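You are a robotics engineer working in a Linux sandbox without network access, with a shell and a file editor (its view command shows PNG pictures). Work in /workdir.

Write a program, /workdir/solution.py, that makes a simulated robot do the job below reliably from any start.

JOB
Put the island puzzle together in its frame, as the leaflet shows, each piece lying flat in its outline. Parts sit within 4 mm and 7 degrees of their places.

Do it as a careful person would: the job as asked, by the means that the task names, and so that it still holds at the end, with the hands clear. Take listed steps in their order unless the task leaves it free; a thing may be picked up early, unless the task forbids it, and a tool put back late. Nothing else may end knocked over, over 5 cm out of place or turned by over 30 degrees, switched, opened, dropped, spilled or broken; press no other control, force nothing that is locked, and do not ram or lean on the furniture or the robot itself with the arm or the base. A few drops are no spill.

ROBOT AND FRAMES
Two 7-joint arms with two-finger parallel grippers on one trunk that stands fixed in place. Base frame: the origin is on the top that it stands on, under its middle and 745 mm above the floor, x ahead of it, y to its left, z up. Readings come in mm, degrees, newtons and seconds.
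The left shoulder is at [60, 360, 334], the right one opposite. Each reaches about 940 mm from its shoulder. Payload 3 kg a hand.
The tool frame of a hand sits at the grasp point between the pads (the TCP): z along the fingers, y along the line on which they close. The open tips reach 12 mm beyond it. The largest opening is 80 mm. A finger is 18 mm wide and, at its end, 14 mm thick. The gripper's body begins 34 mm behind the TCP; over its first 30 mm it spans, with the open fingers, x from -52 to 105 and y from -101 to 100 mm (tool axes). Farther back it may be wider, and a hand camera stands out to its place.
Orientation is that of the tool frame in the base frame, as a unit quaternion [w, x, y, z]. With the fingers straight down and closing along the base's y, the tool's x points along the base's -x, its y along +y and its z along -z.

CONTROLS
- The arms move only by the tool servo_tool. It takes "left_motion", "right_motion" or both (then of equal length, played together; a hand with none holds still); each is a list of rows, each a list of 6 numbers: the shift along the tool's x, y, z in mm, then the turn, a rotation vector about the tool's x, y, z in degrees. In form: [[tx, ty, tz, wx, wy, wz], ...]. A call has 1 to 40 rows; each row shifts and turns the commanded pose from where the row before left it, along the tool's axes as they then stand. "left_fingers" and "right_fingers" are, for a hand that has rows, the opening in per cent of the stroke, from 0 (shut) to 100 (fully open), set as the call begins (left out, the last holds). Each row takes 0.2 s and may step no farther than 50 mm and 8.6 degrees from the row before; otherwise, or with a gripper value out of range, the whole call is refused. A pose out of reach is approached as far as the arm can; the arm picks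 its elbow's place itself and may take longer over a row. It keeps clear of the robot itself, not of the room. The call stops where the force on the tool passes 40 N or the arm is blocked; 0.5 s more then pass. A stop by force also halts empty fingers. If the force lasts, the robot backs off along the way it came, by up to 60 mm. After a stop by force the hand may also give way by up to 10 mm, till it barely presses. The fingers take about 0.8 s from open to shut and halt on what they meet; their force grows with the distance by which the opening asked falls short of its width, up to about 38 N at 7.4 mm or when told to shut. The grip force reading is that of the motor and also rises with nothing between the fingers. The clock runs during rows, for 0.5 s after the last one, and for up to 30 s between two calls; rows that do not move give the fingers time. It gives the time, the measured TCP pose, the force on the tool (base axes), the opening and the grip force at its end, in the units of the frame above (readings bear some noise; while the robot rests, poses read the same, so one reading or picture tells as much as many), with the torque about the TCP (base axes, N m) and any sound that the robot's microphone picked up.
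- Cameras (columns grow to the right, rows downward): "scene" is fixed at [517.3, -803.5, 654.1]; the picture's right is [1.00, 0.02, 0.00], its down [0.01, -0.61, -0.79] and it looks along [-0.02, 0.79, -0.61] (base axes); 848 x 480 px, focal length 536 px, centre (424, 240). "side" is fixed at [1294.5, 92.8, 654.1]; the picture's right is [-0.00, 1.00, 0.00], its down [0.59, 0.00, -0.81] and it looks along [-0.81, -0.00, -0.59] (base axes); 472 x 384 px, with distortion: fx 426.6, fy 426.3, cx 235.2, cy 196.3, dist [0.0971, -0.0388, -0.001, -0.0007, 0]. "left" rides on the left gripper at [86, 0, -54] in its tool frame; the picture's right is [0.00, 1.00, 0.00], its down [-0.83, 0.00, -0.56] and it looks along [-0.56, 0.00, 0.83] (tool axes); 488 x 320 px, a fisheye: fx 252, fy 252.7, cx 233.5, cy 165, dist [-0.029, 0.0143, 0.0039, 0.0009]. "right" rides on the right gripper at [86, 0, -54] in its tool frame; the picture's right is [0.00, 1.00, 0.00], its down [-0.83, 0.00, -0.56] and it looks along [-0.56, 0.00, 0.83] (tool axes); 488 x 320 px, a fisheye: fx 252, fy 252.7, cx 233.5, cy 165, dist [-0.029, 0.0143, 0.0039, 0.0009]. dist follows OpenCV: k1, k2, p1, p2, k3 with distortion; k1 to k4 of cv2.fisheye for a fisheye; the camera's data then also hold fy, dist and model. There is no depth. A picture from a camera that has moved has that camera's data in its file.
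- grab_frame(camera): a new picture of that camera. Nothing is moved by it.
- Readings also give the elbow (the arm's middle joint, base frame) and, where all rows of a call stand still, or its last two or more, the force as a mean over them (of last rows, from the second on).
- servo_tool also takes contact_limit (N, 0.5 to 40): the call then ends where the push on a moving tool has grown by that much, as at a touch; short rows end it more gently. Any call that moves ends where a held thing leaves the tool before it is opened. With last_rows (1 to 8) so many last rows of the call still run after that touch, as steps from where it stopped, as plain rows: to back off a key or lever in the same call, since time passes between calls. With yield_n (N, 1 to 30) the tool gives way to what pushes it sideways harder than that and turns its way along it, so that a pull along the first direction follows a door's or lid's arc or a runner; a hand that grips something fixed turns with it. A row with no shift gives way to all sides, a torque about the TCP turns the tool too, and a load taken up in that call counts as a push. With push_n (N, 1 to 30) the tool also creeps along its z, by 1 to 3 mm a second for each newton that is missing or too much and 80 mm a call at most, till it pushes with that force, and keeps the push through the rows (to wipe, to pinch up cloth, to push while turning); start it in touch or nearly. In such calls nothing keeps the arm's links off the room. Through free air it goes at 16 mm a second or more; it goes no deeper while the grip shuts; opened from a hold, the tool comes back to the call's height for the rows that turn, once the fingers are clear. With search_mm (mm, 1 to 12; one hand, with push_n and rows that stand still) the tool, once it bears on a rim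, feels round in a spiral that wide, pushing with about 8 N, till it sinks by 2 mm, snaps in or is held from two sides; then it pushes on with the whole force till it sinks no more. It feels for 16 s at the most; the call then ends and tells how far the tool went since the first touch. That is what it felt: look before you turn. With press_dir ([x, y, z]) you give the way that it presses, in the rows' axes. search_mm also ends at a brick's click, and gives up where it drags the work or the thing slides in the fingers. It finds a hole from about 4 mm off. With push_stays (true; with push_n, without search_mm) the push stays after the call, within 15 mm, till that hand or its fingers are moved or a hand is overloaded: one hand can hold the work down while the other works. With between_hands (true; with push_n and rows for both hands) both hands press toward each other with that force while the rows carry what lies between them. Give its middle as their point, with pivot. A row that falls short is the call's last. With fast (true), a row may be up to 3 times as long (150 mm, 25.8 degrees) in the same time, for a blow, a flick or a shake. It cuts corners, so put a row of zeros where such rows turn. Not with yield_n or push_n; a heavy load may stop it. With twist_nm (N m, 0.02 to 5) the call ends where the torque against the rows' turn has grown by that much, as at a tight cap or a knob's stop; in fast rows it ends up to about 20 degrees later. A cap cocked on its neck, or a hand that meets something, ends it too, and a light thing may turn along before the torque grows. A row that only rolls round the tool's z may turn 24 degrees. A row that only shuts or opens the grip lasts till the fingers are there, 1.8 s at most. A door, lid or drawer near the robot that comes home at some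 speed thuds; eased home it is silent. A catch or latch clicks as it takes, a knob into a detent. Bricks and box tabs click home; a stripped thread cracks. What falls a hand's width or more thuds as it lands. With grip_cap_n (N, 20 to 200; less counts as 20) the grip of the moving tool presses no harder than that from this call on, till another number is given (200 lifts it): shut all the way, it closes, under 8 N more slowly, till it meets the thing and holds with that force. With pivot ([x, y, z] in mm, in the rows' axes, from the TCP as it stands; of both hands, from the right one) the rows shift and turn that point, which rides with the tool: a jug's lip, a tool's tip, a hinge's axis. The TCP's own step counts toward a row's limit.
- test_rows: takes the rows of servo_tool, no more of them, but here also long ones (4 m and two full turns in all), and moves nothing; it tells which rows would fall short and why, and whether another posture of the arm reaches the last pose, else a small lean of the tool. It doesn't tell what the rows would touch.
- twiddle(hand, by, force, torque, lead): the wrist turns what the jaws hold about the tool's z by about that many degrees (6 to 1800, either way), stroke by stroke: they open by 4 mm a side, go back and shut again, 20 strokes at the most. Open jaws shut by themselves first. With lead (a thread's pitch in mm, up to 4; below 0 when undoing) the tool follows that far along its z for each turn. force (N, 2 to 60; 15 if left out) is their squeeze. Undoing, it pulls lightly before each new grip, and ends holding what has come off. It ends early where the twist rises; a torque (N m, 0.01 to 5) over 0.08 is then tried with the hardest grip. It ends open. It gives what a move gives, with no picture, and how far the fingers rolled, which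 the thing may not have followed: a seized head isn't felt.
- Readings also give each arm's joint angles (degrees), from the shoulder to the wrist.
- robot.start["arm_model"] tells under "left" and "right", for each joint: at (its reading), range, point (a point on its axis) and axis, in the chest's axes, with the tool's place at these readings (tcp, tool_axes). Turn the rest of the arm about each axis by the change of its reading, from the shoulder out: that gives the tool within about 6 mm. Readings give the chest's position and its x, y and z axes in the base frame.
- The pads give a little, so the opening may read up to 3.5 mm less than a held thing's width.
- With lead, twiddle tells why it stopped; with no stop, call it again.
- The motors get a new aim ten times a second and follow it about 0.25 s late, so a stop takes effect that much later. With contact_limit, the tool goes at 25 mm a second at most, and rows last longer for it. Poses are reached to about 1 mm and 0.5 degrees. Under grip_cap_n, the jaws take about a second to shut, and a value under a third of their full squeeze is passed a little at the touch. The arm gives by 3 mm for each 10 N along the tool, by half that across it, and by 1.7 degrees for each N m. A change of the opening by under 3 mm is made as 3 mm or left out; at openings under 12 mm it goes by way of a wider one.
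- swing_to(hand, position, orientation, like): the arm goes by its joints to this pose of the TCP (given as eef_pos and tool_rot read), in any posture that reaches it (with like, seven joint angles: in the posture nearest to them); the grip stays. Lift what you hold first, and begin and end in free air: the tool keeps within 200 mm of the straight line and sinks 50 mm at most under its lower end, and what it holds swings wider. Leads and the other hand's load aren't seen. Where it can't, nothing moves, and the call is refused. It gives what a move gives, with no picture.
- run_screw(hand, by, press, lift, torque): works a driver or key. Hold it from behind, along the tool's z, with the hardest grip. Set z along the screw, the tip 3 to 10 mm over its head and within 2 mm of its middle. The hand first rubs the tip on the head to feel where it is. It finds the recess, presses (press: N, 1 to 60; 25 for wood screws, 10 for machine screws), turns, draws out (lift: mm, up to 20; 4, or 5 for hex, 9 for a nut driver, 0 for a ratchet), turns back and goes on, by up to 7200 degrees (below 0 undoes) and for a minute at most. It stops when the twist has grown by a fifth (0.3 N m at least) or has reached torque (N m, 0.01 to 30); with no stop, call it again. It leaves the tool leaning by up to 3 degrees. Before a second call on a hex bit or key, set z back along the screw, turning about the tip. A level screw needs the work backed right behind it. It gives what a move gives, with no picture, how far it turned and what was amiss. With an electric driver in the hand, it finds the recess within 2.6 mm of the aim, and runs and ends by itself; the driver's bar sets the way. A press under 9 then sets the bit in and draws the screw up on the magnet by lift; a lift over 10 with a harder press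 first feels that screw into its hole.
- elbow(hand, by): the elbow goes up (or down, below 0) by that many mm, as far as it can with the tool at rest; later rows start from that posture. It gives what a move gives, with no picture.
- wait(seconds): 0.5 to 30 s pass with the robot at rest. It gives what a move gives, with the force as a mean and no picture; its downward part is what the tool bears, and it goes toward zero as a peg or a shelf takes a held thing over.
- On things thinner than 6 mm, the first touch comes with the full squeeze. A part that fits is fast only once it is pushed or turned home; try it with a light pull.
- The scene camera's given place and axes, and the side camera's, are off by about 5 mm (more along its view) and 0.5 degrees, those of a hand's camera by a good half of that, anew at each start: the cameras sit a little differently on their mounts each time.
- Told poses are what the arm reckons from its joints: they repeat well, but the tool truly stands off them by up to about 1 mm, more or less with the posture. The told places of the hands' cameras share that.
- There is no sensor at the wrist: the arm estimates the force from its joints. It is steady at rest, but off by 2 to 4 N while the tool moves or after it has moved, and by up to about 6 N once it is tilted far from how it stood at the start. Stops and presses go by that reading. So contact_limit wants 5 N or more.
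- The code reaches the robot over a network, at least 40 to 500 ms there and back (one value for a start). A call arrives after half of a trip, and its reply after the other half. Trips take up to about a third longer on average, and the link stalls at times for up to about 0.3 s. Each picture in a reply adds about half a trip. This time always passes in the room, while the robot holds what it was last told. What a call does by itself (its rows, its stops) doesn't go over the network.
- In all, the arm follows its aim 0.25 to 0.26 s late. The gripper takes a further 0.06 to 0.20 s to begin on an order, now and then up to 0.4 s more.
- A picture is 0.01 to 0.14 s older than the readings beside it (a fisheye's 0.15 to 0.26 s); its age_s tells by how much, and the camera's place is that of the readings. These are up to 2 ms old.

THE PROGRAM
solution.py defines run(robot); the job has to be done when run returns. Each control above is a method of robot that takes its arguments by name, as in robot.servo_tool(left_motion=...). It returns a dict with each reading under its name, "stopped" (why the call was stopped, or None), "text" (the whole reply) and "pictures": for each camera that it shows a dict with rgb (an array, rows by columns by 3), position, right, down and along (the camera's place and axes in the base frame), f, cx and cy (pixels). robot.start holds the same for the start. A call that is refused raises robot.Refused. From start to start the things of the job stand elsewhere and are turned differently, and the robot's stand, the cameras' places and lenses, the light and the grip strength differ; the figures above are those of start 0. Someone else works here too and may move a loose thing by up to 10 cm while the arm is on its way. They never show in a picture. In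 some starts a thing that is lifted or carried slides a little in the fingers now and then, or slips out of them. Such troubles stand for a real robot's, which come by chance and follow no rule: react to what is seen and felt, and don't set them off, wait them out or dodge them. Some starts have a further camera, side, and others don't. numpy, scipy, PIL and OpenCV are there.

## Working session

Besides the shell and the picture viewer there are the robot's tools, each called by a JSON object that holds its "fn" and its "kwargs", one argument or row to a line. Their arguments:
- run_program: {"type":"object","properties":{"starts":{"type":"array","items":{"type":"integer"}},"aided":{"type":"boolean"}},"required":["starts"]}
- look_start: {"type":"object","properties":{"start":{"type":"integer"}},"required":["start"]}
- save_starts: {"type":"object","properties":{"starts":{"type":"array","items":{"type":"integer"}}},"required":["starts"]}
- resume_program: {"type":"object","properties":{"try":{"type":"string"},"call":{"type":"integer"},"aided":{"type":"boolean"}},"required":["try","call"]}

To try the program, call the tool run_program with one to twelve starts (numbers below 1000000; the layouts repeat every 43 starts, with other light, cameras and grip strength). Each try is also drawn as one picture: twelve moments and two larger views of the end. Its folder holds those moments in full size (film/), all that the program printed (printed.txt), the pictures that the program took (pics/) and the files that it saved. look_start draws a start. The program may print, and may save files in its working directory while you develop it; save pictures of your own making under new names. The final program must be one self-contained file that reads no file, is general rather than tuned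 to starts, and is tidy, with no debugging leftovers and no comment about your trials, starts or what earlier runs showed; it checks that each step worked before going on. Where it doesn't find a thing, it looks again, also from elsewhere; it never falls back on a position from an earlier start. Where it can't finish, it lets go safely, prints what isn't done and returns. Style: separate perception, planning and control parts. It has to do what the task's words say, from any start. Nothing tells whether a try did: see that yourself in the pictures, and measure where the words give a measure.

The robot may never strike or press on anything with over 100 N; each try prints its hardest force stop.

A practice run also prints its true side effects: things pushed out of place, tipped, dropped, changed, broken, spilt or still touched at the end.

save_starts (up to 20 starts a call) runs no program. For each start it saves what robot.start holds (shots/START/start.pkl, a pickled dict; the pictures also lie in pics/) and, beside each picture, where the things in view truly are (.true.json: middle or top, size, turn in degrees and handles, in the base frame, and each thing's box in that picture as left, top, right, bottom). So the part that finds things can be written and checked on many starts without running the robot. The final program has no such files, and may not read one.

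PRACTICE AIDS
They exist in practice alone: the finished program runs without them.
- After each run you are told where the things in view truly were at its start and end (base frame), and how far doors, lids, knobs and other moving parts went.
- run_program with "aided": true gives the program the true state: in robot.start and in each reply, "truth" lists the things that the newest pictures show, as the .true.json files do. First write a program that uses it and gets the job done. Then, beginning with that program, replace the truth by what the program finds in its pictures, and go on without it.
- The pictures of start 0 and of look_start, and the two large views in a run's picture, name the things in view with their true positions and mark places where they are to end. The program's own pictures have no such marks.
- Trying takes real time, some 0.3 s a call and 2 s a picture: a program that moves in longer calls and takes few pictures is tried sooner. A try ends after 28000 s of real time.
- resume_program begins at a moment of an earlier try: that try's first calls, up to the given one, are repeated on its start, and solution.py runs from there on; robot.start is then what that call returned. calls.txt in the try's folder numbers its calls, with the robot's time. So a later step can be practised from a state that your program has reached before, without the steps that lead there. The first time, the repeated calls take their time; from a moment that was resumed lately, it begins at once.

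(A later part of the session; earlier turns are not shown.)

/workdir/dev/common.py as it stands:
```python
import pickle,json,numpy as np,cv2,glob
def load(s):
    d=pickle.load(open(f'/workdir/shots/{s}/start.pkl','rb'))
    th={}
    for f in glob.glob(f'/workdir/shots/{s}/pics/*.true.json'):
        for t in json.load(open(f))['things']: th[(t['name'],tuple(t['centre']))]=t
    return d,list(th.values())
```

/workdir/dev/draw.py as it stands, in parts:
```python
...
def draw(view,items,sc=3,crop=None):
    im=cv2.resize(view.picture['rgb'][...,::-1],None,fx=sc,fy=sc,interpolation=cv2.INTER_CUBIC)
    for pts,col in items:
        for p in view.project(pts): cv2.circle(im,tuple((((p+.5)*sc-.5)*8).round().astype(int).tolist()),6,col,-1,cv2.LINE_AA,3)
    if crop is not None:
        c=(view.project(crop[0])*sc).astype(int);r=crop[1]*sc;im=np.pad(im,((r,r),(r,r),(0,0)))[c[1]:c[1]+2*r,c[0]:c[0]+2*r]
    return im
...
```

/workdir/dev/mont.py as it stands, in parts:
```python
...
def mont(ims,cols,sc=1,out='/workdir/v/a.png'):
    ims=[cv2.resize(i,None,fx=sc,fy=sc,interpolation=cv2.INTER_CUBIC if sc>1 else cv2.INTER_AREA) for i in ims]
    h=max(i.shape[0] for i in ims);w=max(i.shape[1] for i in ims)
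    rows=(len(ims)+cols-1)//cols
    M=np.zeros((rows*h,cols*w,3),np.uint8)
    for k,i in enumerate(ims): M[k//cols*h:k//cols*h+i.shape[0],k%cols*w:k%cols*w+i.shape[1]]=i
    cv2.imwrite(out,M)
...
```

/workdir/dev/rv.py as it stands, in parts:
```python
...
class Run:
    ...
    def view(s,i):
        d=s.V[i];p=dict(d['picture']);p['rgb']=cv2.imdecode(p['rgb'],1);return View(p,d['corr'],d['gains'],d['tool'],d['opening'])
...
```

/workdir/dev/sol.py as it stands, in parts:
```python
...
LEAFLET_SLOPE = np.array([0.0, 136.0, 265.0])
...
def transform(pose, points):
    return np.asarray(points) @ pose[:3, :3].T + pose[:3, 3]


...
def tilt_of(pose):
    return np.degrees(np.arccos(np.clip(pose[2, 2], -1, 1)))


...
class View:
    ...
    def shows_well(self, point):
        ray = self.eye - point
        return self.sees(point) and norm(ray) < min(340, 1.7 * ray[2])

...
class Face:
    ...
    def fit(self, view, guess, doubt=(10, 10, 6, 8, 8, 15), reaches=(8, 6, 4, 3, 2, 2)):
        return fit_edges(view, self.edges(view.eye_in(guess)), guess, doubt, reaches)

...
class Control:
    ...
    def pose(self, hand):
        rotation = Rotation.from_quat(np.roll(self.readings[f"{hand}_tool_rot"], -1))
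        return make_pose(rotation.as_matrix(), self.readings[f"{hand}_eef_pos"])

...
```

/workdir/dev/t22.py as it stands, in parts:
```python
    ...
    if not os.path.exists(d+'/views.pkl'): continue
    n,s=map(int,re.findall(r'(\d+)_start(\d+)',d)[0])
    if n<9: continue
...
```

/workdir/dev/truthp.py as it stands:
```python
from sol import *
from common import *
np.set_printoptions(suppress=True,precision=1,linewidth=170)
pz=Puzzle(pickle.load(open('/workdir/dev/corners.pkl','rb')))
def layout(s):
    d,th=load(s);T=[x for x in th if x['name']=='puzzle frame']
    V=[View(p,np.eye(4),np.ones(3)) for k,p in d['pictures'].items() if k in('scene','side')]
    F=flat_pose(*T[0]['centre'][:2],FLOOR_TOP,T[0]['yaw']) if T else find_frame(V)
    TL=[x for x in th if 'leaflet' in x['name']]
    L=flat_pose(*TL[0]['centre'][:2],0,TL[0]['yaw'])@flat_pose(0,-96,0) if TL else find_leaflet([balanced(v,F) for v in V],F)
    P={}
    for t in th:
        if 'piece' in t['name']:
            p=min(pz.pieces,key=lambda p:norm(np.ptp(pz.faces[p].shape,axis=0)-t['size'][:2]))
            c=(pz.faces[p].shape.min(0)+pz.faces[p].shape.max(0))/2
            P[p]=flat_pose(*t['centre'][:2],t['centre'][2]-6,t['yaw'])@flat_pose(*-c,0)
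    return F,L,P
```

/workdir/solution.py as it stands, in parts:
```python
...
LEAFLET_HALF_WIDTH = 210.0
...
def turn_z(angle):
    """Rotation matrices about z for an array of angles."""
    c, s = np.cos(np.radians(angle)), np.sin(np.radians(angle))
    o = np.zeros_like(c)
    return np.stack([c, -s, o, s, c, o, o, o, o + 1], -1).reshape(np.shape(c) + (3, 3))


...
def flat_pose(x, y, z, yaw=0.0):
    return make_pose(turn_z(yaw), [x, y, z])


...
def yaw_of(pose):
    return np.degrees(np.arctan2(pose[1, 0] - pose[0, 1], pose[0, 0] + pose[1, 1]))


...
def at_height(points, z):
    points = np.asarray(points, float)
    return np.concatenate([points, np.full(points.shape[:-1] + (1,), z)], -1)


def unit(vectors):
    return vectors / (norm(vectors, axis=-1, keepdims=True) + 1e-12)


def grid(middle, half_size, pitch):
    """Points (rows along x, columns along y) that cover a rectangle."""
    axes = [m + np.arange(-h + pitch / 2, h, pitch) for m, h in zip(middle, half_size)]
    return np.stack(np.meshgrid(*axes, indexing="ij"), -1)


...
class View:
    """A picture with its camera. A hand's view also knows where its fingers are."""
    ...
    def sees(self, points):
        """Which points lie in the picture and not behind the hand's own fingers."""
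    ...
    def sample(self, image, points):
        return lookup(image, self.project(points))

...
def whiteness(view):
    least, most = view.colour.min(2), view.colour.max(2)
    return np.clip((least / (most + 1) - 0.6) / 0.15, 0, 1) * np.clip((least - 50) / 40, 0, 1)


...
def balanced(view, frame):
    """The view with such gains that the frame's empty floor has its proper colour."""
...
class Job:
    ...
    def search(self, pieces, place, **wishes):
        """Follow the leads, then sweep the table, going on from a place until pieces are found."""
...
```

```bash
cd /workdir/dev && export OMP_NUM_THREADS=1 OPENBLAS_NUM_THREADS=1 && sed -n 1,236p ../src/b_perception.py; sed -n 338,372p ../src/b_perception.py; cat draw.py mont.py log.py
```

```text
# ======================================================================================
# Perception
# ======================================================================================

FLOOR_COLOUR = np.array([1.0, 0.845, 0.61])    # the frame's floor serves as the white card
WOOD_GREEN = 0.72                              # green over red of bare wood, in that balance
FLOOR_PAINT = 0.16                             # the floor's paint over its light
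TABLE_MIDDLE, TABLE_HALF = (520.0, 0.0), (480.0, 800.0)


def lookup(image, pixels):
    flat = pixels.reshape(-1, pixels.shape[-2], 2).astype(np.float32)
    values = cv2.remap(image, flat, None, cv2.INTER_LINEAR, borderMode=cv2.BORDER_REPLICATE)
    return values.reshape(pixels.shape[:-1] + image.shape[2:])


def without_specks(mask, least_size):
    parts, _ = ndimage.label(mask)
    return mask & (np.bincount(parts.ravel())[parts] >= least_size)


class View:
    """A picture with its camera. A hand's view also knows where its fingers are."""

    def __init__(self, picture, correction, gains, tool=None, opening=None):
        axes = np.column_stack([picture["right"], picture["down"], picture["along"]])
        self.picture, self.gains, self.tool, self.opening = picture, gains, tool, opening
        self.told = make_pose(Rotation.from_matrix(axes).as_matrix(), picture["position"])
        self.pose = self.told @ correction
        self.eye = self.pose[:3, 3]

    @cached_property
    def colour(self):
        return cv2.GaussianBlur((self.picture["rgb"] * self.gains).astype(np.float32), (0, 0), 0.7)

    @cached_property
    def light(self):
        return self.colour.mean(2) + 12

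    @cached_property
    def tint(self):
        return cv2.GaussianBlur(self.colour / (self.light[..., None] - 10), (0, 0), 1.0)

    @cached_property
    def paint(self):
        """Above 0 on the print and the frame, about 0 on wood, below 0 on the red board."""
        return self.colour[..., 1] - WOOD_GREEN * self.colour[..., 0]

    def project(self, points):
        lens = self.picture
        local = (points - self.eye) @ self.pose[:3, :3]
        across = np.hypot(local[..., 0], local[..., 1]) + 1e-9
        if lens.get("model") == "fisheye":
            radius, terms = np.minimum(np.arctan2(across, local[..., 2]), 1.5), lens["dist"]
        else:
            radius = np.minimum(across / np.maximum(local[..., 2], 1.0), 1.5)
            terms = lens.get("dist", ())[:2]
        radius = radius * (1 + sum(k * radius ** (2 * i + 2) for i, k in enumerate(terms)))
        focal = [lens["f"], lens.get("fy", lens["f"])]
        return local[..., :2] * (radius / across)[..., None] * focal + [lens["cx"], lens["cy"]]

    def sees(self, points):
        """Which points lie in the picture and not behind the hand's own fingers."""
        size = np.array(self.picture["rgb"].shape[1::-1])
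        seen = (abs(self.project(points) - size / 2) < size / 2 - 5).all(-1)
        seen &= unit(points - self.eye) @ self.pose[:3, 2] > 0.55
        if self.tool is not None:
            eye, local = self.eye_in(self.tool), transform(inv(self.tool), points)
            for face in (10.0, -10.0):
                share = (eye[0] - face) / np.maximum(eye[0] - local[..., :1], 1e-3)
                hit = eye + share * (local - eye)
                out, depth = abs(hit[..., 1]) - self.opening / 2, hit[..., 2]
                finger = (depth < 14) & (out > -2) & (out < 18 + np.maximum(-depth - 5, 0))
                seen &= ~((share[..., 0] < 1) & (finger | (depth < -26)))
        return seen

    def shows_well(self, point):
        ray = self.eye - point
        return self.sees(point) and norm(ray) < min(340, 1.7 * ray[2])

    def sample(self, image, points):
        return lookup(image, self.project(points))

    def eye_in(self, pose):
        return transform(inv(pose), self.eye)

    def hidden_by(self, polygon, pose, points):
        """Which points lie behind a piece, or too near its rim to be measured."""
        eye, local = self.eye_in(pose), transform(inv(pose), points)
        hidden = np.zeros(points.shape[:-1], bool)
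        for level in (0.0, -THICKNESS):
            share = (eye[2] - level) / (eye[2] - local[..., 2:])
            hidden |= outside_by(polygon, eye + share * (local - eye)) < 2.0
        return hidden


class Camera:
    """Turns a camera's pictures into views, with what has been learnt about that camera."""

    def __init__(self):
        self.correction, self.gains, self.mounts = np.eye(4), np.ones(3), []

    def view(self, picture, tool=None, opening=None):
        view = View(picture, self.correction, self.gains, tool, opening)
        if tool is not None:    # an arm creeps between its readings and the picture
            self.mounts.append(step_between(tool, view.told))
            view.tool = view.told @ inv(motion(np.median(self.mounts, 0)))
        return view


def merged(views, points, feature):
    """The mean of feature(view) at points over the views that see them, else 0."""
    total, count = 0.0, 0
    for view in views:
        seen = view.sees(points)
        total, count = total + seen * view.sample(feature(view), points), count + seen
    return total / np.maximum(count, 1)


# ---- Fitting known edges to a picture ------------------------------------------------

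@dataclass
class Edges:
    """Points on level edges: dark lines, or borders where paint ends along the normal."""
    points: np.ndarray
    normals: np.ndarray
    is_line: np.ndarray

    @staticmethod
    def along(a, b, z, is_line=False):
        length = norm(b - a)
        free = min(2.5 if is_line else 1.5, length / 3)
        share = np.linspace(free, length - free, max(int(length / 2.2), 2)) / length
        normal = np.r_[(b - a)[::-1] * [1, -1] / length, 0]
        return Edges(at_height(a + share[:, None] * (b - a), z), np.tile(normal, (len(share), 1)),
                     np.full(len(share), is_line))

    @staticmethod
    def around(polygon, z=0.0):
        return Edges.join([Edges.along(a, b, z) for a, b in zip(polygon, np.roll(polygon, -1, 0))])

    @staticmethod
    def of_knob(eye):
        """The contour of a knob as seen from eye."""
        normals = turn_z(np.arange(0.0, 360.0, 15.0))[..., 0]
        level = np.clip(-(normals @ eye) / eye[2] * KNOB_HEIGHT / 4, -1, 1)[:, None]
        points = normals * (KNOB_RADIUS - level ** 2) + (level + 1) * [0, 0, KNOB_HEIGHT / 2]
        return Edges(points, -normals, np.zeros(len(points), bool))

    @staticmethod
    def join(parts):
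        return Edges(np.concatenate([part.points for part in parts]),
                     np.concatenate([part.normals for part in parts]),
                     np.concatenate([part.is_line for part in parts]))

    def only(self, chosen):
        return Edges(self.points[chosen], self.normals[chosen], self.is_line[chosen])

    def at(self, pose):
        return Edges(transform(pose, self.points), self.normals @ pose[:3, :3].T, self.is_line)


@dataclass
class Fit:
    pose: np.ndarray
    support: float = 0.0    # share of the visible edge points that the picture bears out
    seen: float = 0.0       # share of the edge points that are visible


def trace(view, edges, pose, reach):
    """Seek each edge point across its edge, up to reach pixels from where pose puts it.

    Gives the expected pixels, the directions of the search, the offsets found (NaN
    where there is no edge) and the pixels to a mm.
    """
    points = transform(pose, edges.points)
    tangents = edges.normals[:, [1, 0, 2]] * [-1, 1, 0] @ pose[:3, :3].T
    pixels, ahead, beside = view.project(
        np.stack([points, points + tangents, points + edges.normals @ pose[:3, :3].T]))
    along = unit(ahead - pixels)
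    across = along[:, ::-1] * [1, -1]
    scale = ((beside - pixels) * across).sum(1)
    across *= np.sign(scale)[:, None]

    steps = np.arange(-reach - 3, reach + 3.1, 0.5)
    strips = pixels[:, None] + across[:, None] * steps[:, None]
    strips = strips + np.array([-1.2, 0, 1.2])[:, None, None, None] * along[:, None]
    light, paint = lookup(view.light, strips).mean(0), lookup(view.paint, strips).mean(0)
    ground = (paint / light)[:, abs(steps - 3.5) < 1.1].mean(1, keepdims=True)
    paint -= np.clip(ground, 0, FLOOR_PAINT) * light
    before, middle, after = light[:, :-10], light[:, 5:-5], light[:, 10:]
    line = (before + after) / 2 - middle
    is_line = edges.is_line[:, None]
    response = np.where(is_line, line, paint[:, 3:-7] - paint[:, 7:-3])
    strength = (response - is_line * abs(before - after) / 2) / before

    low, peak, high = response[:, :-2], response[:, 1:-1], response[:, 2:]
    steps, strength = steps[6:-6], strength[:, 1:-1]
    merit = (peak > low) * (peak >= high) * (strength > 0.055) * np.minimum(strength, 0.2)
    best = np.arange(len(points)), (merit * np.exp(-(steps / reach) ** 2)).argmax(1)
    bend = np.minimum(low[best] - 2 * peak[best] + high[best], -1e-6)
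    offsets = steps[best[1]] + 0.25 * (low[best] - high[best]) / bend
    return pixels, across, np.where(merit[best] > 0, offsets, np.nan), abs(scale)


def fit_edges(view, edges, guess, doubt, reaches=(8, 5, 3, 2, 2), cover=None):
    """Fit a thing's pose to its edges.

    Doubt is how far off each of guess's six numbers may be. Cover is the shape and
    the pose of a piece in front of the thing.
    """
    step, stiffness = np.zeros(6), np.diag(1 / np.asarray(doubt, float) ** 2)
    uncovered = ~view.hidden_by(*cover, transform(guess, edges.points)) if cover else True
    for reach in reaches:
        pose = guess @ motion(step)
        visible = edges.only(view.sees(transform(pose, edges.points)) & uncovered)
        if len(visible.points) < 12:
            return Fit(guess)
        pixels, across, offsets, _ = trace(view, visible, pose, reach)
        nudged = view.project(np.stack([transform(guess @ motion(step + nudge), visible.points)
                                        for nudge in np.eye(6) * 0.01]))
        found = ~np.isnan(offsets)
        slopes, offsets = (((nudged - pixels) * across).sum(-1).T / 0.01)[found], offsets[found]
        change = np.zeros(6)
        for spread in np.geomspace(reach / 2, reach / 5, 5):
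            weights = 2 / (1 + ((offsets - slopes @ change) / (1.5 * spread)) ** 2) ** 2
            change = np.linalg.solve(slopes.T * weights @ slopes + stiffness,
                                     slopes.T * weights @ offsets - stiffness @ step)
        step += change
    support = np.exp(-((offsets - slopes @ change) / 0.8) ** 2).sum() / len(found)
    return Fit(guess @ motion(step), support, len(found) / len(edges.points))


# ---- The frame, the leaflet and the board --------------------------------------------
    colours = view.sample(view.colour, floor)[seen]
    gains = view.gains * FLOOR_COLOUR / np.median(colours / colours[:, 1:2], 0)
    return View(view.picture, inv(view.told) @ view.pose, gains / gains[1], view.tool, view.opening)


def rim_edges(view, frame):
    """The rim's outer edges, but for those whose wall faces the camera and blurs them."""
    rim = Edges.around(rectangle(FRAME_OUTER), RIM_HEIGHT)
    return rim.only(((rim.points - view.eye_in(frame)) * rim.normals).sum(1) > 5)


def fit_rim(view, guess):
    return fit_edges(view, rim_edges(view, guess), guess, (10, 10, 6, 1, 1, 5), (14, 8, 4, 2))


def calibrate(sightings, guess):
    """A hand camera's mounting error and the frame's pose, from (view, frame pose) pairs.

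    Also gives how far the views then still disagree.
    """
    corners = at_height(rectangle(FRAME_INNER), 0.0)
    seen = [transform(inv(view.pose) @ frame, corners) for view, frame in sightings]

    def errors(x):
        true = transform(flat_pose(x[6], x[7], FLOOR_TOP, x[8]), corners)
        return np.ravel([transform(view.told @ motion(x[:6]), points) - true
                         for (view, _), points in zip(sightings, seen)])

    doubt = np.array([4, 4, 4, 0.5, 0.5, 0.5])
    x = least_squares(lambda x: np.r_[errors(x), x[:6] / doubt],
                      np.r_[np.zeros(6), guess[:2, 3], yaw_of(guess)], loss="soft_l1").x
    return motion(x[:6]), flat_pose(x[6], x[7], FLOOR_TOP, x[8]), errors(x).std()


# ---- The outlines --------------------------------------------------------------------
from sol import *
def draw(view,items,sc=3,crop=None):
    im=cv2.resize(view.picture['rgb'][...,::-1],None,fx=sc,fy=sc,interpolation=cv2.INTER_CUBIC)
    for pts,col in items:
        for p in view.project(pts): cv2.circle(im,tuple((((p+.5)*sc-.5)*8).round().astype(int).tolist()),6,col,-1,cv2.LINE_AA,3)
    if crop is not None:
        c=(view.project(crop[0])*sc).astype(int);r=crop[1]*sc;im=np.pad(im,((r,r),(r,r),(0,0)))[c[1]:c[1]+2*r,c[0]:c[0]+2*r]
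    return im
def piece_pts(pz,i,T,col=(0,255,255)):
    a=np.radians(np.arange(0,360,30));c=np.c_[np.cos(a),np.sin(a)]*6.5
    return [(transform(T,pz.faces[i].border.points),col),(transform(T,at_height(pz.faces[i].shape,-THICKNESS)),(0,255,0)),(transform(T,at_height(c,KNOB_HEIGHT)),(255,255,255)),(transform(T,at_height(c,0)),(255,0,255))]
import sys,cv2,numpy as np
def mont(ims,cols,sc=1,out='/workdir/v/a.png'):
    ims=[cv2.resize(i,None,fx=sc,fy=sc,interpolation=cv2.INTER_CUBIC if sc>1 else cv2.INTER_AREA) for i in ims]
    h=max(i.shape[0] for i in ims);w=max(i.shape[1] for i in ims)
    rows=(len(ims)+cols-1)//cols
    M=np.zeros((rows*h,cols*w,3),np.uint8)
    for k,i in enumerate(ims): M[k//cols*h:k//cols*h+i.shape[0],k%cols*w:k%cols*w+i.shape[1]]=i
    cv2.imwrite(out,M)
if __name__=='__main__':
    mont([cv2.imread(f) for f in sys.argv[3:]],int(sys.argv[1]),float(sys.argv[2]))


# ---- dev logging (not in the final file)
import pickle as _pk, time as _time, traceback as _tb
np.set_printoptions(suppress=True, precision=2, linewidth=200)
_LOG = []; _VIEWS = []; _J = [None]; _EV = []
def _log(*a):
    j = _J[0]; _LOG.append(f"[{j.control.readings['time_s'] if j else 0:7.1f} v{len(_VIEWS)-1}] " + " ".join(str(x) for x in a))
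def _p6(p): return np.r_[p[:3, 3], yaw_of(p), tilt_of(p)]
def _wrap(owner, name, after):
    old = owner[name] if isinstance(owner, dict) else getattr(owner, name)
    def new(*a, **k):
        try: r = old(*a, **k)
        except Mishap as m:
            if not hasattr(m, 'seen'): _log('MISHAP in', name, m)
            m.seen = 1; raise
        after(r, *a, **k); return r
    if isinstance(owner, dict): owner[name] = new
    else: setattr(owner, name, new)
def _view(r, j, cam):
    pic = dict(r.picture); pic['rgb'] = cv2.imencode('.png', pic['rgb'])[1]; S = j.scene
    _VIEWS.append(dict(cam=cam, picture=pic, corr=j.cameras[cam].correction, gains=r.gains, tool=r.tool, opening=r.opening, frame=S.frame, placed=dict(S.placed), loose=dict(S.loose), lost=dict(S.lost)))
    if j.hold: _VIEWS[-1]['held'] = (j.hold.piece, j.hold.grip, 'held' in _VIEWS[-2])
_wrap(Job, 'view', _view)
def _mv(r, c, h, poses, pace, guarded=False):
    R = c.readings; _log('  move', h, poses[-1][:3, 3], 'err', (c.pose(h) - poses[-1])[:3, 3], round(norm(step_between(c.pose(h), poses[-1])[3:]), 2), 'F', R[h + '_ft_force'], R[h + '_wrist_torque'], R[h + '_opening'], 'g' * guarded, '' if r else 'SHORT', R['stopped'] or '')
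_wrap(Control, 'move', _mv)
_wrap(Control, 'swing', lambda r, c, h, route, pose: _log('  swing', h, len(route), pose[:3, 3], c.posture(h), 'dq', abs(c.posture(h) - route[-1]).max().round(1)))
_wrap(Control, 'set_fingers', lambda r, c, h, o: o == 0 and _log('  fingers', h, o, c.opening(h), c.readings[h + '_gripper_force'], c.readings[h + '_ft_force']))
def _sv(r, c, *a, **k):
    for l in c.readings['text'].split('\n'):
        if 'sound' in l.lower() or 'heard' in l.lower(): _log('SOUND', l)
_wrap(Control, 'servo', _sv)
_wrap(Job, 'go_to', lambda r, j, s: _log('goto', r.hand, 'cost', round(r.cost, 1), 'of', len(s), 'lean', round(np.degrees(np.arcsin(r.pose[2, 0]))), '' if r.goal is None else ('STAGE', r.goal[:3, 3])))
_wrap(Scene, 'note_pieces', lambda r, S, v: _log('known', len(S.poses())))
def _rec(r, S, v, spot):
    q, fit = max(r, key=lambda f: f[1].support)
    rival = max([o.support for n, o in r if n != q or not is_near(o.pose, fit.pose, 20, 25)], default=0)
    if fit.seen > .9: _log('  rec', q, _p6(fit.pose).round(), round(fit.support, 2), round(rival, 2))
_wrap(Scene, 'recognise', _rec)
_wrap(Face, 'seek', lambda r, f, v, s, k: _log('SEEK', s, _p6(r.pose), round(r.support, 2), round(float(f.likeness(v, r.pose)), 2)))
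_wrap(Job, 'approach', lambda r, j, p: _log('approached', p, _p6(j.scene.loose[p])))
_wrap(Job, 'find_workplace', lambda r, j: _log('frame', _p6(j.scene.frame), 'leaflet', transform(j.scene.leaflet, [0, 96, 0]), yaw_of(j.scene.leaflet)))
for _n in ('move_on', 'prepare', 'find_frame_again', 'inspect', 'park'): _wrap(Job, _n, lambda *a, **k: None)
_G = globals()
_wrap(_G, 'calibrate', lambda r, s, g: _log('calib', step_between(np.eye(4), r[0]), _p6(r[1]), round(r[2], 2)))
_wrap(Scene, 'fit_frame', lambda r, S, v, g, *a, **k: _log('  framefit', step_between(g, r.pose), round(r.support, 2), round(r.seen, 2)))
def _fh(r, f, v, g, m):
    d = step_between(g, r.pose); _log('  held', 'SLID' if not m and norm(d) > .1 or m and norm(d[:3]) > 1.5 else '', d, 'intool', step_between(v.tool @ motion([0, 0, 0, 0, 180, 0]), r.pose)[:3], round(r.support, 2), round(r.seen, 2))
_wrap(Face, 'fit_held', _fh)
_LAST = [None]
_wrap(_G, 'fit_edges', lambda r, *a, **k: _LAST.__setitem__(0, r))
_wrap(Scene, 'seen_offset', lambda r, S, v, f, p, d, c=None: d > 1 and _log('  seat', p, r, 'want', _J[0].packing[p][:2], round(_LAST[0].support, 2), round(_LAST[0].seen, 2)))
_ERR = {}
_wrap(Scene, 'seat_error', lambda r, S, p, s: (_ERR.__setitem__(p, r), _log('error', p, r)))
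_wrap(Job, 'sight_entry', lambda r, j: _log('entry', j.hold.piece, *best_entry(j.scene.puzzle, j.hold.piece, j.scene.placed)))
_wrap(Job, '__init__', lambda r, j, robot: _J.__setitem__(0, j))
_run = run
def run(robot):
    t = _time.time()
    try: _run(robot)
    except Exception: print(_tb.format_exc()[-1500:])
    j = _J[0]; S = j.scene
    open('log.txt', 'w').write("\n".join(_LOG) + "\n")
    faces = S.puzzle and [(f.marks.points, f.marks.normals, f.dots, f.tints) for f in S.puzzle.faces]
    _pk.dump(dict(views=_VIEWS, corners=S.puzzle and S.puzzle.corners, leaflet=S.leaflet, board=S.board, faces=faces), open('views.pkl', 'wb'))
    E = [e for e in _ERR.values() if e is not None]
    print('robot s', j.control.readings['time_s'], 'real s', round(_time.time() - t), 'views', len(_VIEWS), *[f'{k} {sum(k in l for l in _LOG)}' for k in ('SHORT', 'MISHAP', 'SLID', 'SEEK', 'STAGE')], 'worst', E and abs(np.array(E)).max(0))
```

```bash
cd /workdir/dev && export OMP_NUM_THREADS=1 OPENBLAS_NUM_THREADS=1 && cat > lf.py <<'E'
from rv import *
import re
LAY=pickle.load(open('lay.pkl','rb'))
def study(R):
    """fixed views, and calibrated hand views up to the first pick"""
    n=[i for i,d in enumerate(R.V) if d['loose']][0];C={d['cam']:(d['corr'],d['gains']) for d in R.V}
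    V=[]
    for i in range(n):
        d=R.V[i];d['corr'],d['gains']=C[d['cam']];V.append(R.view(i))
    return V,R.V[n]['frame']
def rimpts():
    s=np.linspace(0,1,30)[:,None];r=np.array([210.,0,0]);f=(2*s-1)*r
    return np.concatenate([f,f+LEAFLET_SLOPE,s*LEAFLET_SLOPE-r,s*LEAFLET_SLOPE+r])
if __name__=='__main__':
    import sys
    R=Run(int(sys.argv[1]),sys.argv[2]);V,F=study(R);T=LAY[int(sys.argv[2])%43][1]
    mont([cv2.resize(draw(v,[(transform(T,rimpts()),(0,255,0)),(transform(R.leaflet,rimpts()),(0,0,255))],1),(488,320)) for v in V],3)
E
python3 lf.py 13 622
```

```text
(no output)
```

View /workdir/v/a.png

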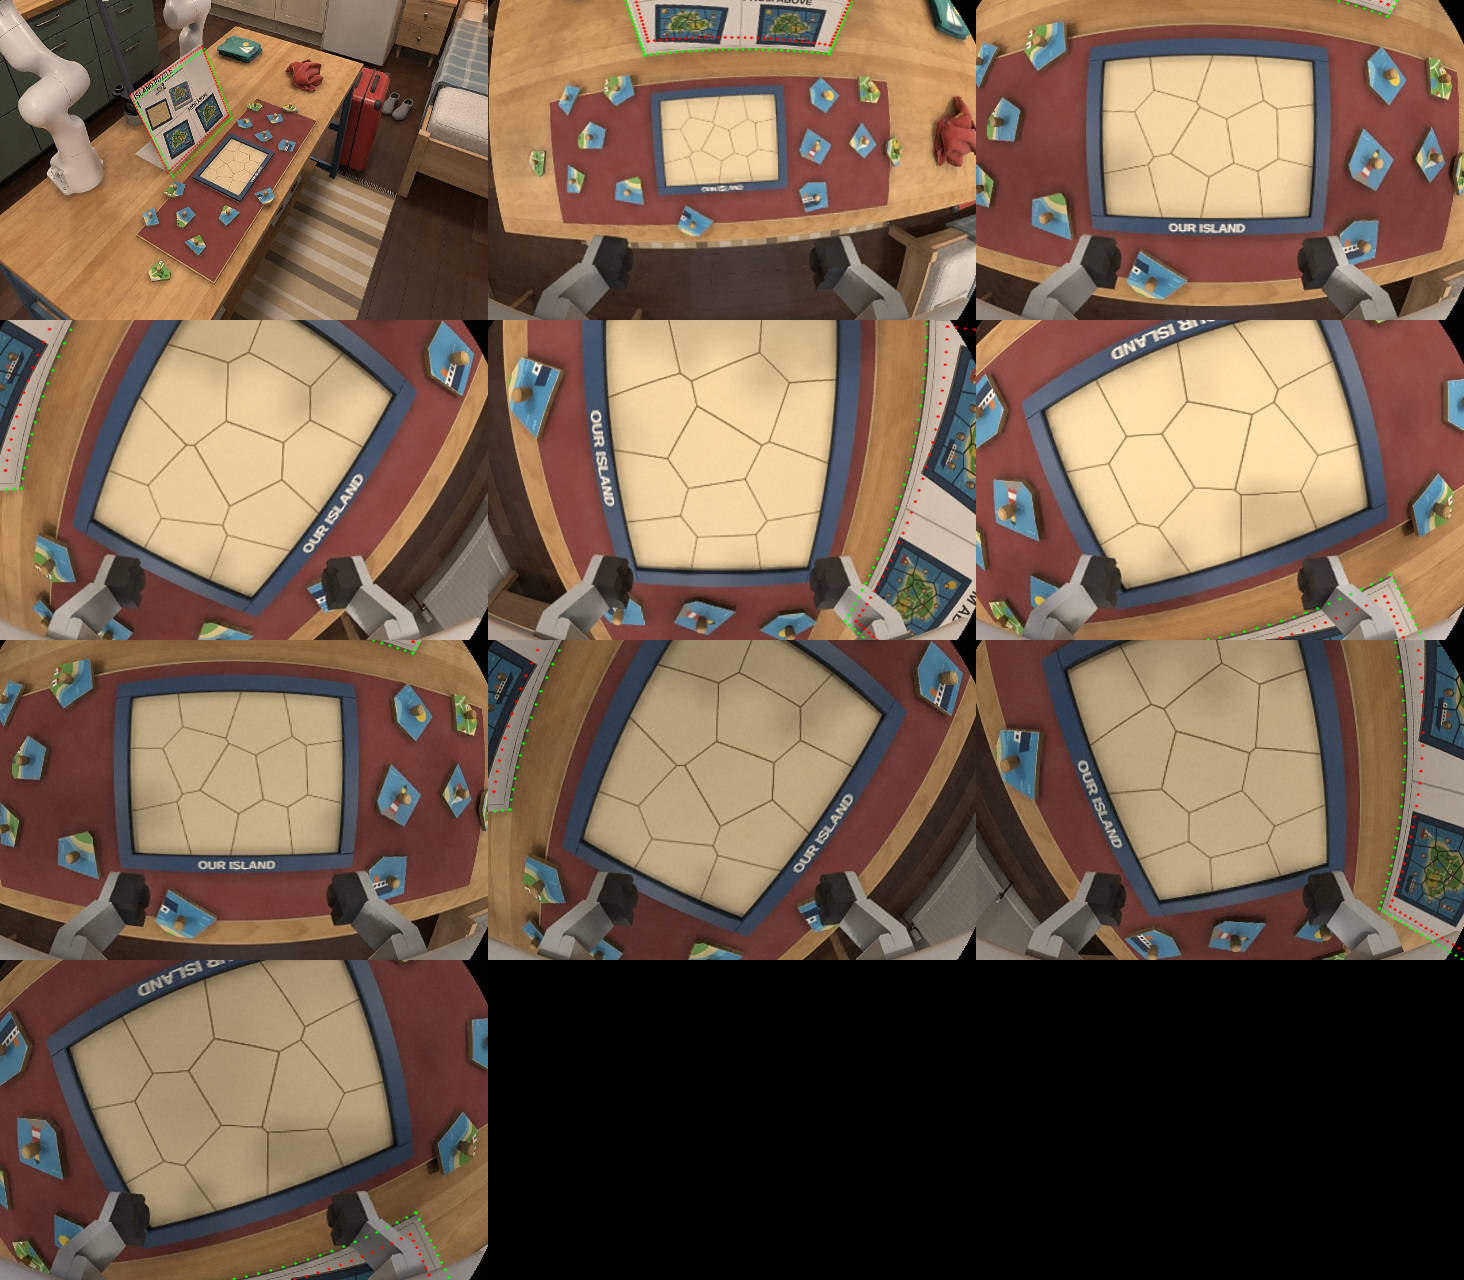

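```bash
cd /workdir/dev && export OMP_NUM_THREADS=1 OPENBLAS_NUM_THREADS=1 && mkdir -p ../bak && cp -r ../src ../bak/src_016 && cp ../solution.py ../bak/solution_016.py && cat > t32.py <<'E'
from lf import *
from multiprocessing import Pool
def best_sheet(views, stands, band):
    share = np.linspace(0.04, 0.96, N)[:, None]
    right, up = np.array([1.0, 0, 0]), unit(LEAFLET_SLOPE)
    foot, side = (2 * share - 1) * LEAFLET_HALF_WIDTH * right, share * LEAFLET_SLOPE
    rim = np.concatenate([foot, foot + LEAFLET_SLOPE, side - LEAFLET_HALF_WIDTH * right,
                          side + LEAFLET_HALF_WIDTH * right])
    outward = np.repeat([-up, up, -right, right], len(share), 0)
    images, found = [whiteness(view) for view in views], []
    for places, yaw in stands:
        probes = np.stack([rim - band * outward, rim + band * outward]) @ turn_z(yaw).T
        probes = probes[:, None] + at_height(places, 0.0).reshape(-1, 1, 3)
        total, count = 0.0, 0.5 * len(rim)
        for view, image in zip(views, images):
            seen, (inner, outer) = view.sees(probes).all(0), view.sample(image, probes)
            total, count = total + (seen * inner * (1.2 - outer)).sum(1), count + seen.sum(1)
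        score = total / count
        found.append((score.max(), flat_pose(*places.reshape(-1,2)[score.argmax()], 0.0, yaw)))
    return max(found, key=lambda pair: pair[0])
N=10
def refine(views, L, steps):
    for pitch,band in steps:
        places = grid(L[:2,3], (8.5*pitch,)*2, pitch)
        s,L=best_sheet(views,[(places,yaw_of(L)+t*pitch/4) for t in range(-5,6)],band)
    return s,L
def one(f):
    n,s=map(int,re.search(r'(\d+)_start(\d+)',f).groups());R=Run(n,s);V,F=study(R);T=LAY[s%43][1]
    c=np.array([[-210,136,265],[210,136,265]]);e=lambda L:(transform(inv(T)@L,c)-c)[:,:2].ravel()[[0,1,3]]
    H=[v for v in V if v.tool is not None];k=len(V)-len(H);t=time.time()
    V0=[balanced(v,F) for v in V[:k]]+[balanced(View(H[0].picture,np.eye(4),np.ones(3),H[0].tool,80),F)]
    s0,L0=refine(V0,R.leaflet,[(5,7)])
    s1,L1=refine(H,R.leaflet,[(5,5),(1.5,2.5)])
    s2,L2=refine(V0[-1:]+H[1:],R.leaflet,[(5,5),(1.5,2.5)])
    return f'{s:5d} {e(R.leaflet)}  {s0:.2f} {e(L0)}   {s1:.2f} {e(L1)}   {s2:.2f} {e(L2)} {time.time()-t:.0f}'
if __name__=='__main__':
    with Pool(2) as p:
        for r in p.imap(one,sorted(glob.glob('/workdir/runs/01[1-5]_*/views.pkl'))): print(r,flush=True)
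E
python3 t32.py
```

```text
   32 [ 1.46 -0.09  3.58]  0.47 [4.87 3.57 7.23]   0.75 [-1.49  5.07  2.32]   0.69 [-1.08  4.64  2.8 ] 5
    4 [ 4.04 21.48  6.82]  0.49 [-0.39 23.91 18.41]   0.66 [-0.2   3.55  3.55]   0.51 [-0.22  3.51  4.42] 5
   44 [-10.11 -14.69  -3.7 ]  0.66 [-10.11 -14.69  -3.7 ]   0.76 [-7.68 -9.25 -1.92]   0.76 [-7.68 -9.25 -1.92] 5
   51 [ 3.84  4.91 12.24]  0.67 [3.43 5.8  3.97]   0.78 [-1.92  1.71  2.63]   0.64 [2.54 2.57 0.73] 5
   61 [ 5.11 -3.52 -3.52]  0.65 [ 5.11 -3.52 -3.52]   0.76 [10.22 -4.57 -4.57]   0.70 [10.98 -1.71 -4.46] 5
   67 [-0.66  3.97  3.97]  0.64 [-3.57 -0.64  8.52]   0.70 [-2.78  3.97  3.97]   0.68 [-1.72  5.03  5.03] 5
  141 [ 9.85 12.6   5.27]  0.62 [ 9.85 12.6   5.27]   0.48 [1.21 5.67 2.  ]   0.54 [1.11 6.42 1.84] 5
  188 [-16.06  21.15  13.82]  0.44 [-16.06  21.15  13.82]   0.64 [-2.7   4.52  3.6 ]   0.58 [0.32 6.03 2.37] 5
  234 [-4.88  9.08 12.75]  0.66 [-4.88  9.08 12.75]   0.63 [-0.76  4.08  4.99]   0.54 [-0.4   4.34  8.01] 5
  265 [  5.82 -12.69 -12.69]  0.56 [  5.82 -12.69 -12.69]   0.81 [ -4.35 -16.49 -10.08]   0.72 [ -5.46 -14.88 -11.22] 5
  310 [-1.82  2.17  2.17]  0.59 [-1.82  2.17  2.17]   0.79 [-4.2   0.92  3.67]   0.76 [-6.19  1.09  3.84] 5
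  355 [ -1.44  -3.4  -14.39]  0.56 [-2.89 -3.19 -5.02]   0.76 [  0.27  -9.52 -11.35]   0.73 [ -1.68  -7.2  -11.78] 5
    4 [ 2.96 27.03 12.37]  0.50 [ 2.96 27.03 12.37]   0.66 [-0.33  4.25  4.25]   0.52 [-0.11  2.72  5.47] 4
  400 [-2.59 11.81  0.82]  0.56 [-2.59 11.81  0.82]   0.83 [ 2.5   4.45 -3.8 ]   0.81 [ 3.61  5.41 -1.92] 5
   44 [-10.11 -14.69  -3.7 ]  0.66 [-10.11 -14.69  -3.7 ]   0.75 [-6.18 -9.16 -1.83]   0.74 [-7.68 -9.25 -1.92] 4
   61 [ 5.11 -3.52 -3.52]  0.63 [ 2.19 -8.13  1.03]   0.75 [10.22 -4.57 -4.57]   0.70 [11.58 -2.95 -2.95] 5
   75 [-1.71 -3.94 -3.94]  0.60 [ 1.7  -0.28 -0.28]   0.80 [-1.07  4.5   1.75]   0.66 [2.44 5.33 2.58] 4
   92 [-9.33  7.19 14.52]  0.42 [-9.33  7.19 14.52]   0.68 [0.16 3.58 4.5 ]   0.58 [-5.87  7.21  5.38] 4
  487 [ 1.82 -2.17 -2.17]  0.69 [ 1.82 -2.17 -2.17]   0.62 [ -5.33 -14.94  -5.78]   0.53 [ -1.67 -13.26  -4.09] 5
  531 [-11.61  14.63  18.29]  0.61 [-14.88  22.52  17.02]   0.68 [0.62 6.83 4.08]   0.68 [-0.96  6.87  4.12] 4
  576 [-9.13  4.45  0.78]  0.55 [-9.13  4.45  0.78]   0.72 [-2.4   3.18  5.93]   0.64 [-3.28  1.8   7.3 ] 5
  622 [ 9.83 33.88 22.88]  0.50 [17.61 48.51 28.36]   0.77 [-0.02  2.3   4.13]   0.74 [1.72 4.31 5.23] 4
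  666 [ 2.55 -7.58 -0.25]  0.69 [ 2.55 -7.58 -0.25]   0.62 [-1.7  -9.51 -4.93]   0.60 [-1.7  -9.51 -4.93] 4
  710 [10.83 -4.91 -4.91]  0.79 [ 8.87  0.07 -9.09]   0.75 [ 8.67 -1.28 -4.95]   0.65 [ 9.77 -0.42 -5.91] 4
  754 [ 3.38 -5.2  -5.2 ]  0.77 [ 3.38 -5.2  -5.2 ]   0.78 [  0.06  -9.89 -12.64]   0.66 [ -0.54 -10.8  -11.72] 7
  798 [-4.14 -1.57  9.42]  0.67 [-4.14 -1.57  9.42]   0.66 [-2.31  2.    3.83]   0.66 [-2.31  2.    3.83] 7
  842 [8.98 3.99 7.66]  0.65 [8.98 3.99 7.66]   0.76 [8.19 8.28 9.19]   0.67 [ 5.72  8.3  11.97] 6
  886 [-1.   10.79 14.46]  0.70 [-1.   10.79 14.46]   0.74 [1.51 4.13 5.05]   0.77 [1.81 4.59 4.59] 6
  931 [12.35  1.97 -9.03]  0.60 [12.35  1.97 -9.03]   0.58 [  6.69 -12.07 -13.91]   0.48 [  8.01 -11.2  -13.04] 6
  975 [ 3.91 25.83 29.49]  0.55 [ 1.9 30.1 24.6]   0.76 [ 7.71 21.05 24.71]   0.73 [ 4.12 22.33 26.  ] 9
 1034 [0.26 1.54 5.21]  0.76 [0.26 1.54 5.21]   0.65 [1.96 4.18 5.1 ]   0.64 [2.85 5.55 3.72] 6
 1106 [-0.88  0.17 -3.49]  0.47 [-0.88  0.17 -3.49]   0.63 [-0.67  3.16 -0.5 ]   0.59 [1.53 3.08 2.17] 7
 1142 [-1.46  4.09 15.08]  0.53 [19.12 12.25 14.08]   0.65 [-2.1   3.06  4.89]   0.53 [-1.56  5.21  9.79] 6
 1178 [-5.16  3.96  0.29]  0.62 [-3.15 -1.24  4.26]   0.62 [-0.42  2.94  5.69]   0.64 [-1.91  3.12  5.87] 6
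 1216 [4.25 4.29 7.96]  0.69 [ 3.18 11.81  6.31]   0.60 [-1.54  5.18  2.43]   0.61 [-0.66  6.4   3.65] 6
 1248 [-10.35 -10.7    0.3 ]  0.69 [-7.46 -6.07 -4.24]   0.74 [-5.25 -8.77 -4.19]   0.73 [-4.84 -7.24 -2.66] 9
 1292 [-3.61 -3.72 10.94]  0.65 [-3.61 -3.72 10.94]   0.73 [-1.95  1.88  4.63]   0.67 [-4.3   1.02  3.77] 5
 1395 [-5.47  3.45  7.12]  0.61 [-5.47  3.45  7.12]   0.59 [-0.61  5.48  6.4 ]   0.59 [-0.61  5.48  6.4 ] 8
 1426 [-3.75 -8.8  -8.8 ]  0.66 [ -6.66 -13.41  -4.25]   0.75 [ -2.26 -13.94  -8.45]   0.70 [ -0.77 -14.11  -8.62] 6
```

```bash
cd /workdir/dev && export OMP_NUM_THREADS=1 OPENBLAS_NUM_THREADS=1 && cat sub.py && cat > t33.py <<'E'
from truthp import *
import json
print('no true leaflet',[s for s in range(43) if not [x for x in load(s)[1] if 'leaflet' in x['name']]])
LAY=pickle.load(open('lay.pkl','rb'));P=LAY[37][2][9]
for f in sorted(glob.glob('../runs/016_start37/pics/*left.json')):
    p=json.load(open(f));p['rgb']=cv2.imread(f[:-4]+'png')[...,::-1];v=View(p,np.eye(4),np.ones(3))
    if v.shows_well(P[:3,3]):
        r=pz.faces[9].fit(v,P);print(f[-14:],r.pose[:3,3],round(yaw_of(r.pose)),round(tilt_of(r.pose)),r.pose[:3,2]*100,round(r.support,2))
E
python3 t33.py
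```

```text
def sub(p,*pairs):
    p='/workdir/'+p;s=open(p).read()
    for a,b in pairs:
        assert s.count(a)==1,(p,a,s.count(a))
        s=s.replace(a,b)
    open(p,'w').write(s)
no true leaflet [1, 3, 5, 7, 9, 11, 13, 14, 18, 21, 22, 23, 25, 28, 29, 34, 36, 40, 41]
/058_left.json [922.6 226.6  10.5] 12 12 [15.  15.2 97.7] 0.75
/160_left.json [920.5 226.8  12.4] 13 12 [15.4 14.8 97.7] 0.76
/167_left.json [920.6 226.7  12.4] 13 12 [15.3 15.1 97.7] 0.76
/297_left.json [921.7 227.6  11.9] 13 12 [15.1 15.4 97.7] 0.5
/303_left.json [921.6 227.3  11.8] 13 12 [14.8 15.1 97.7] 0.75
```

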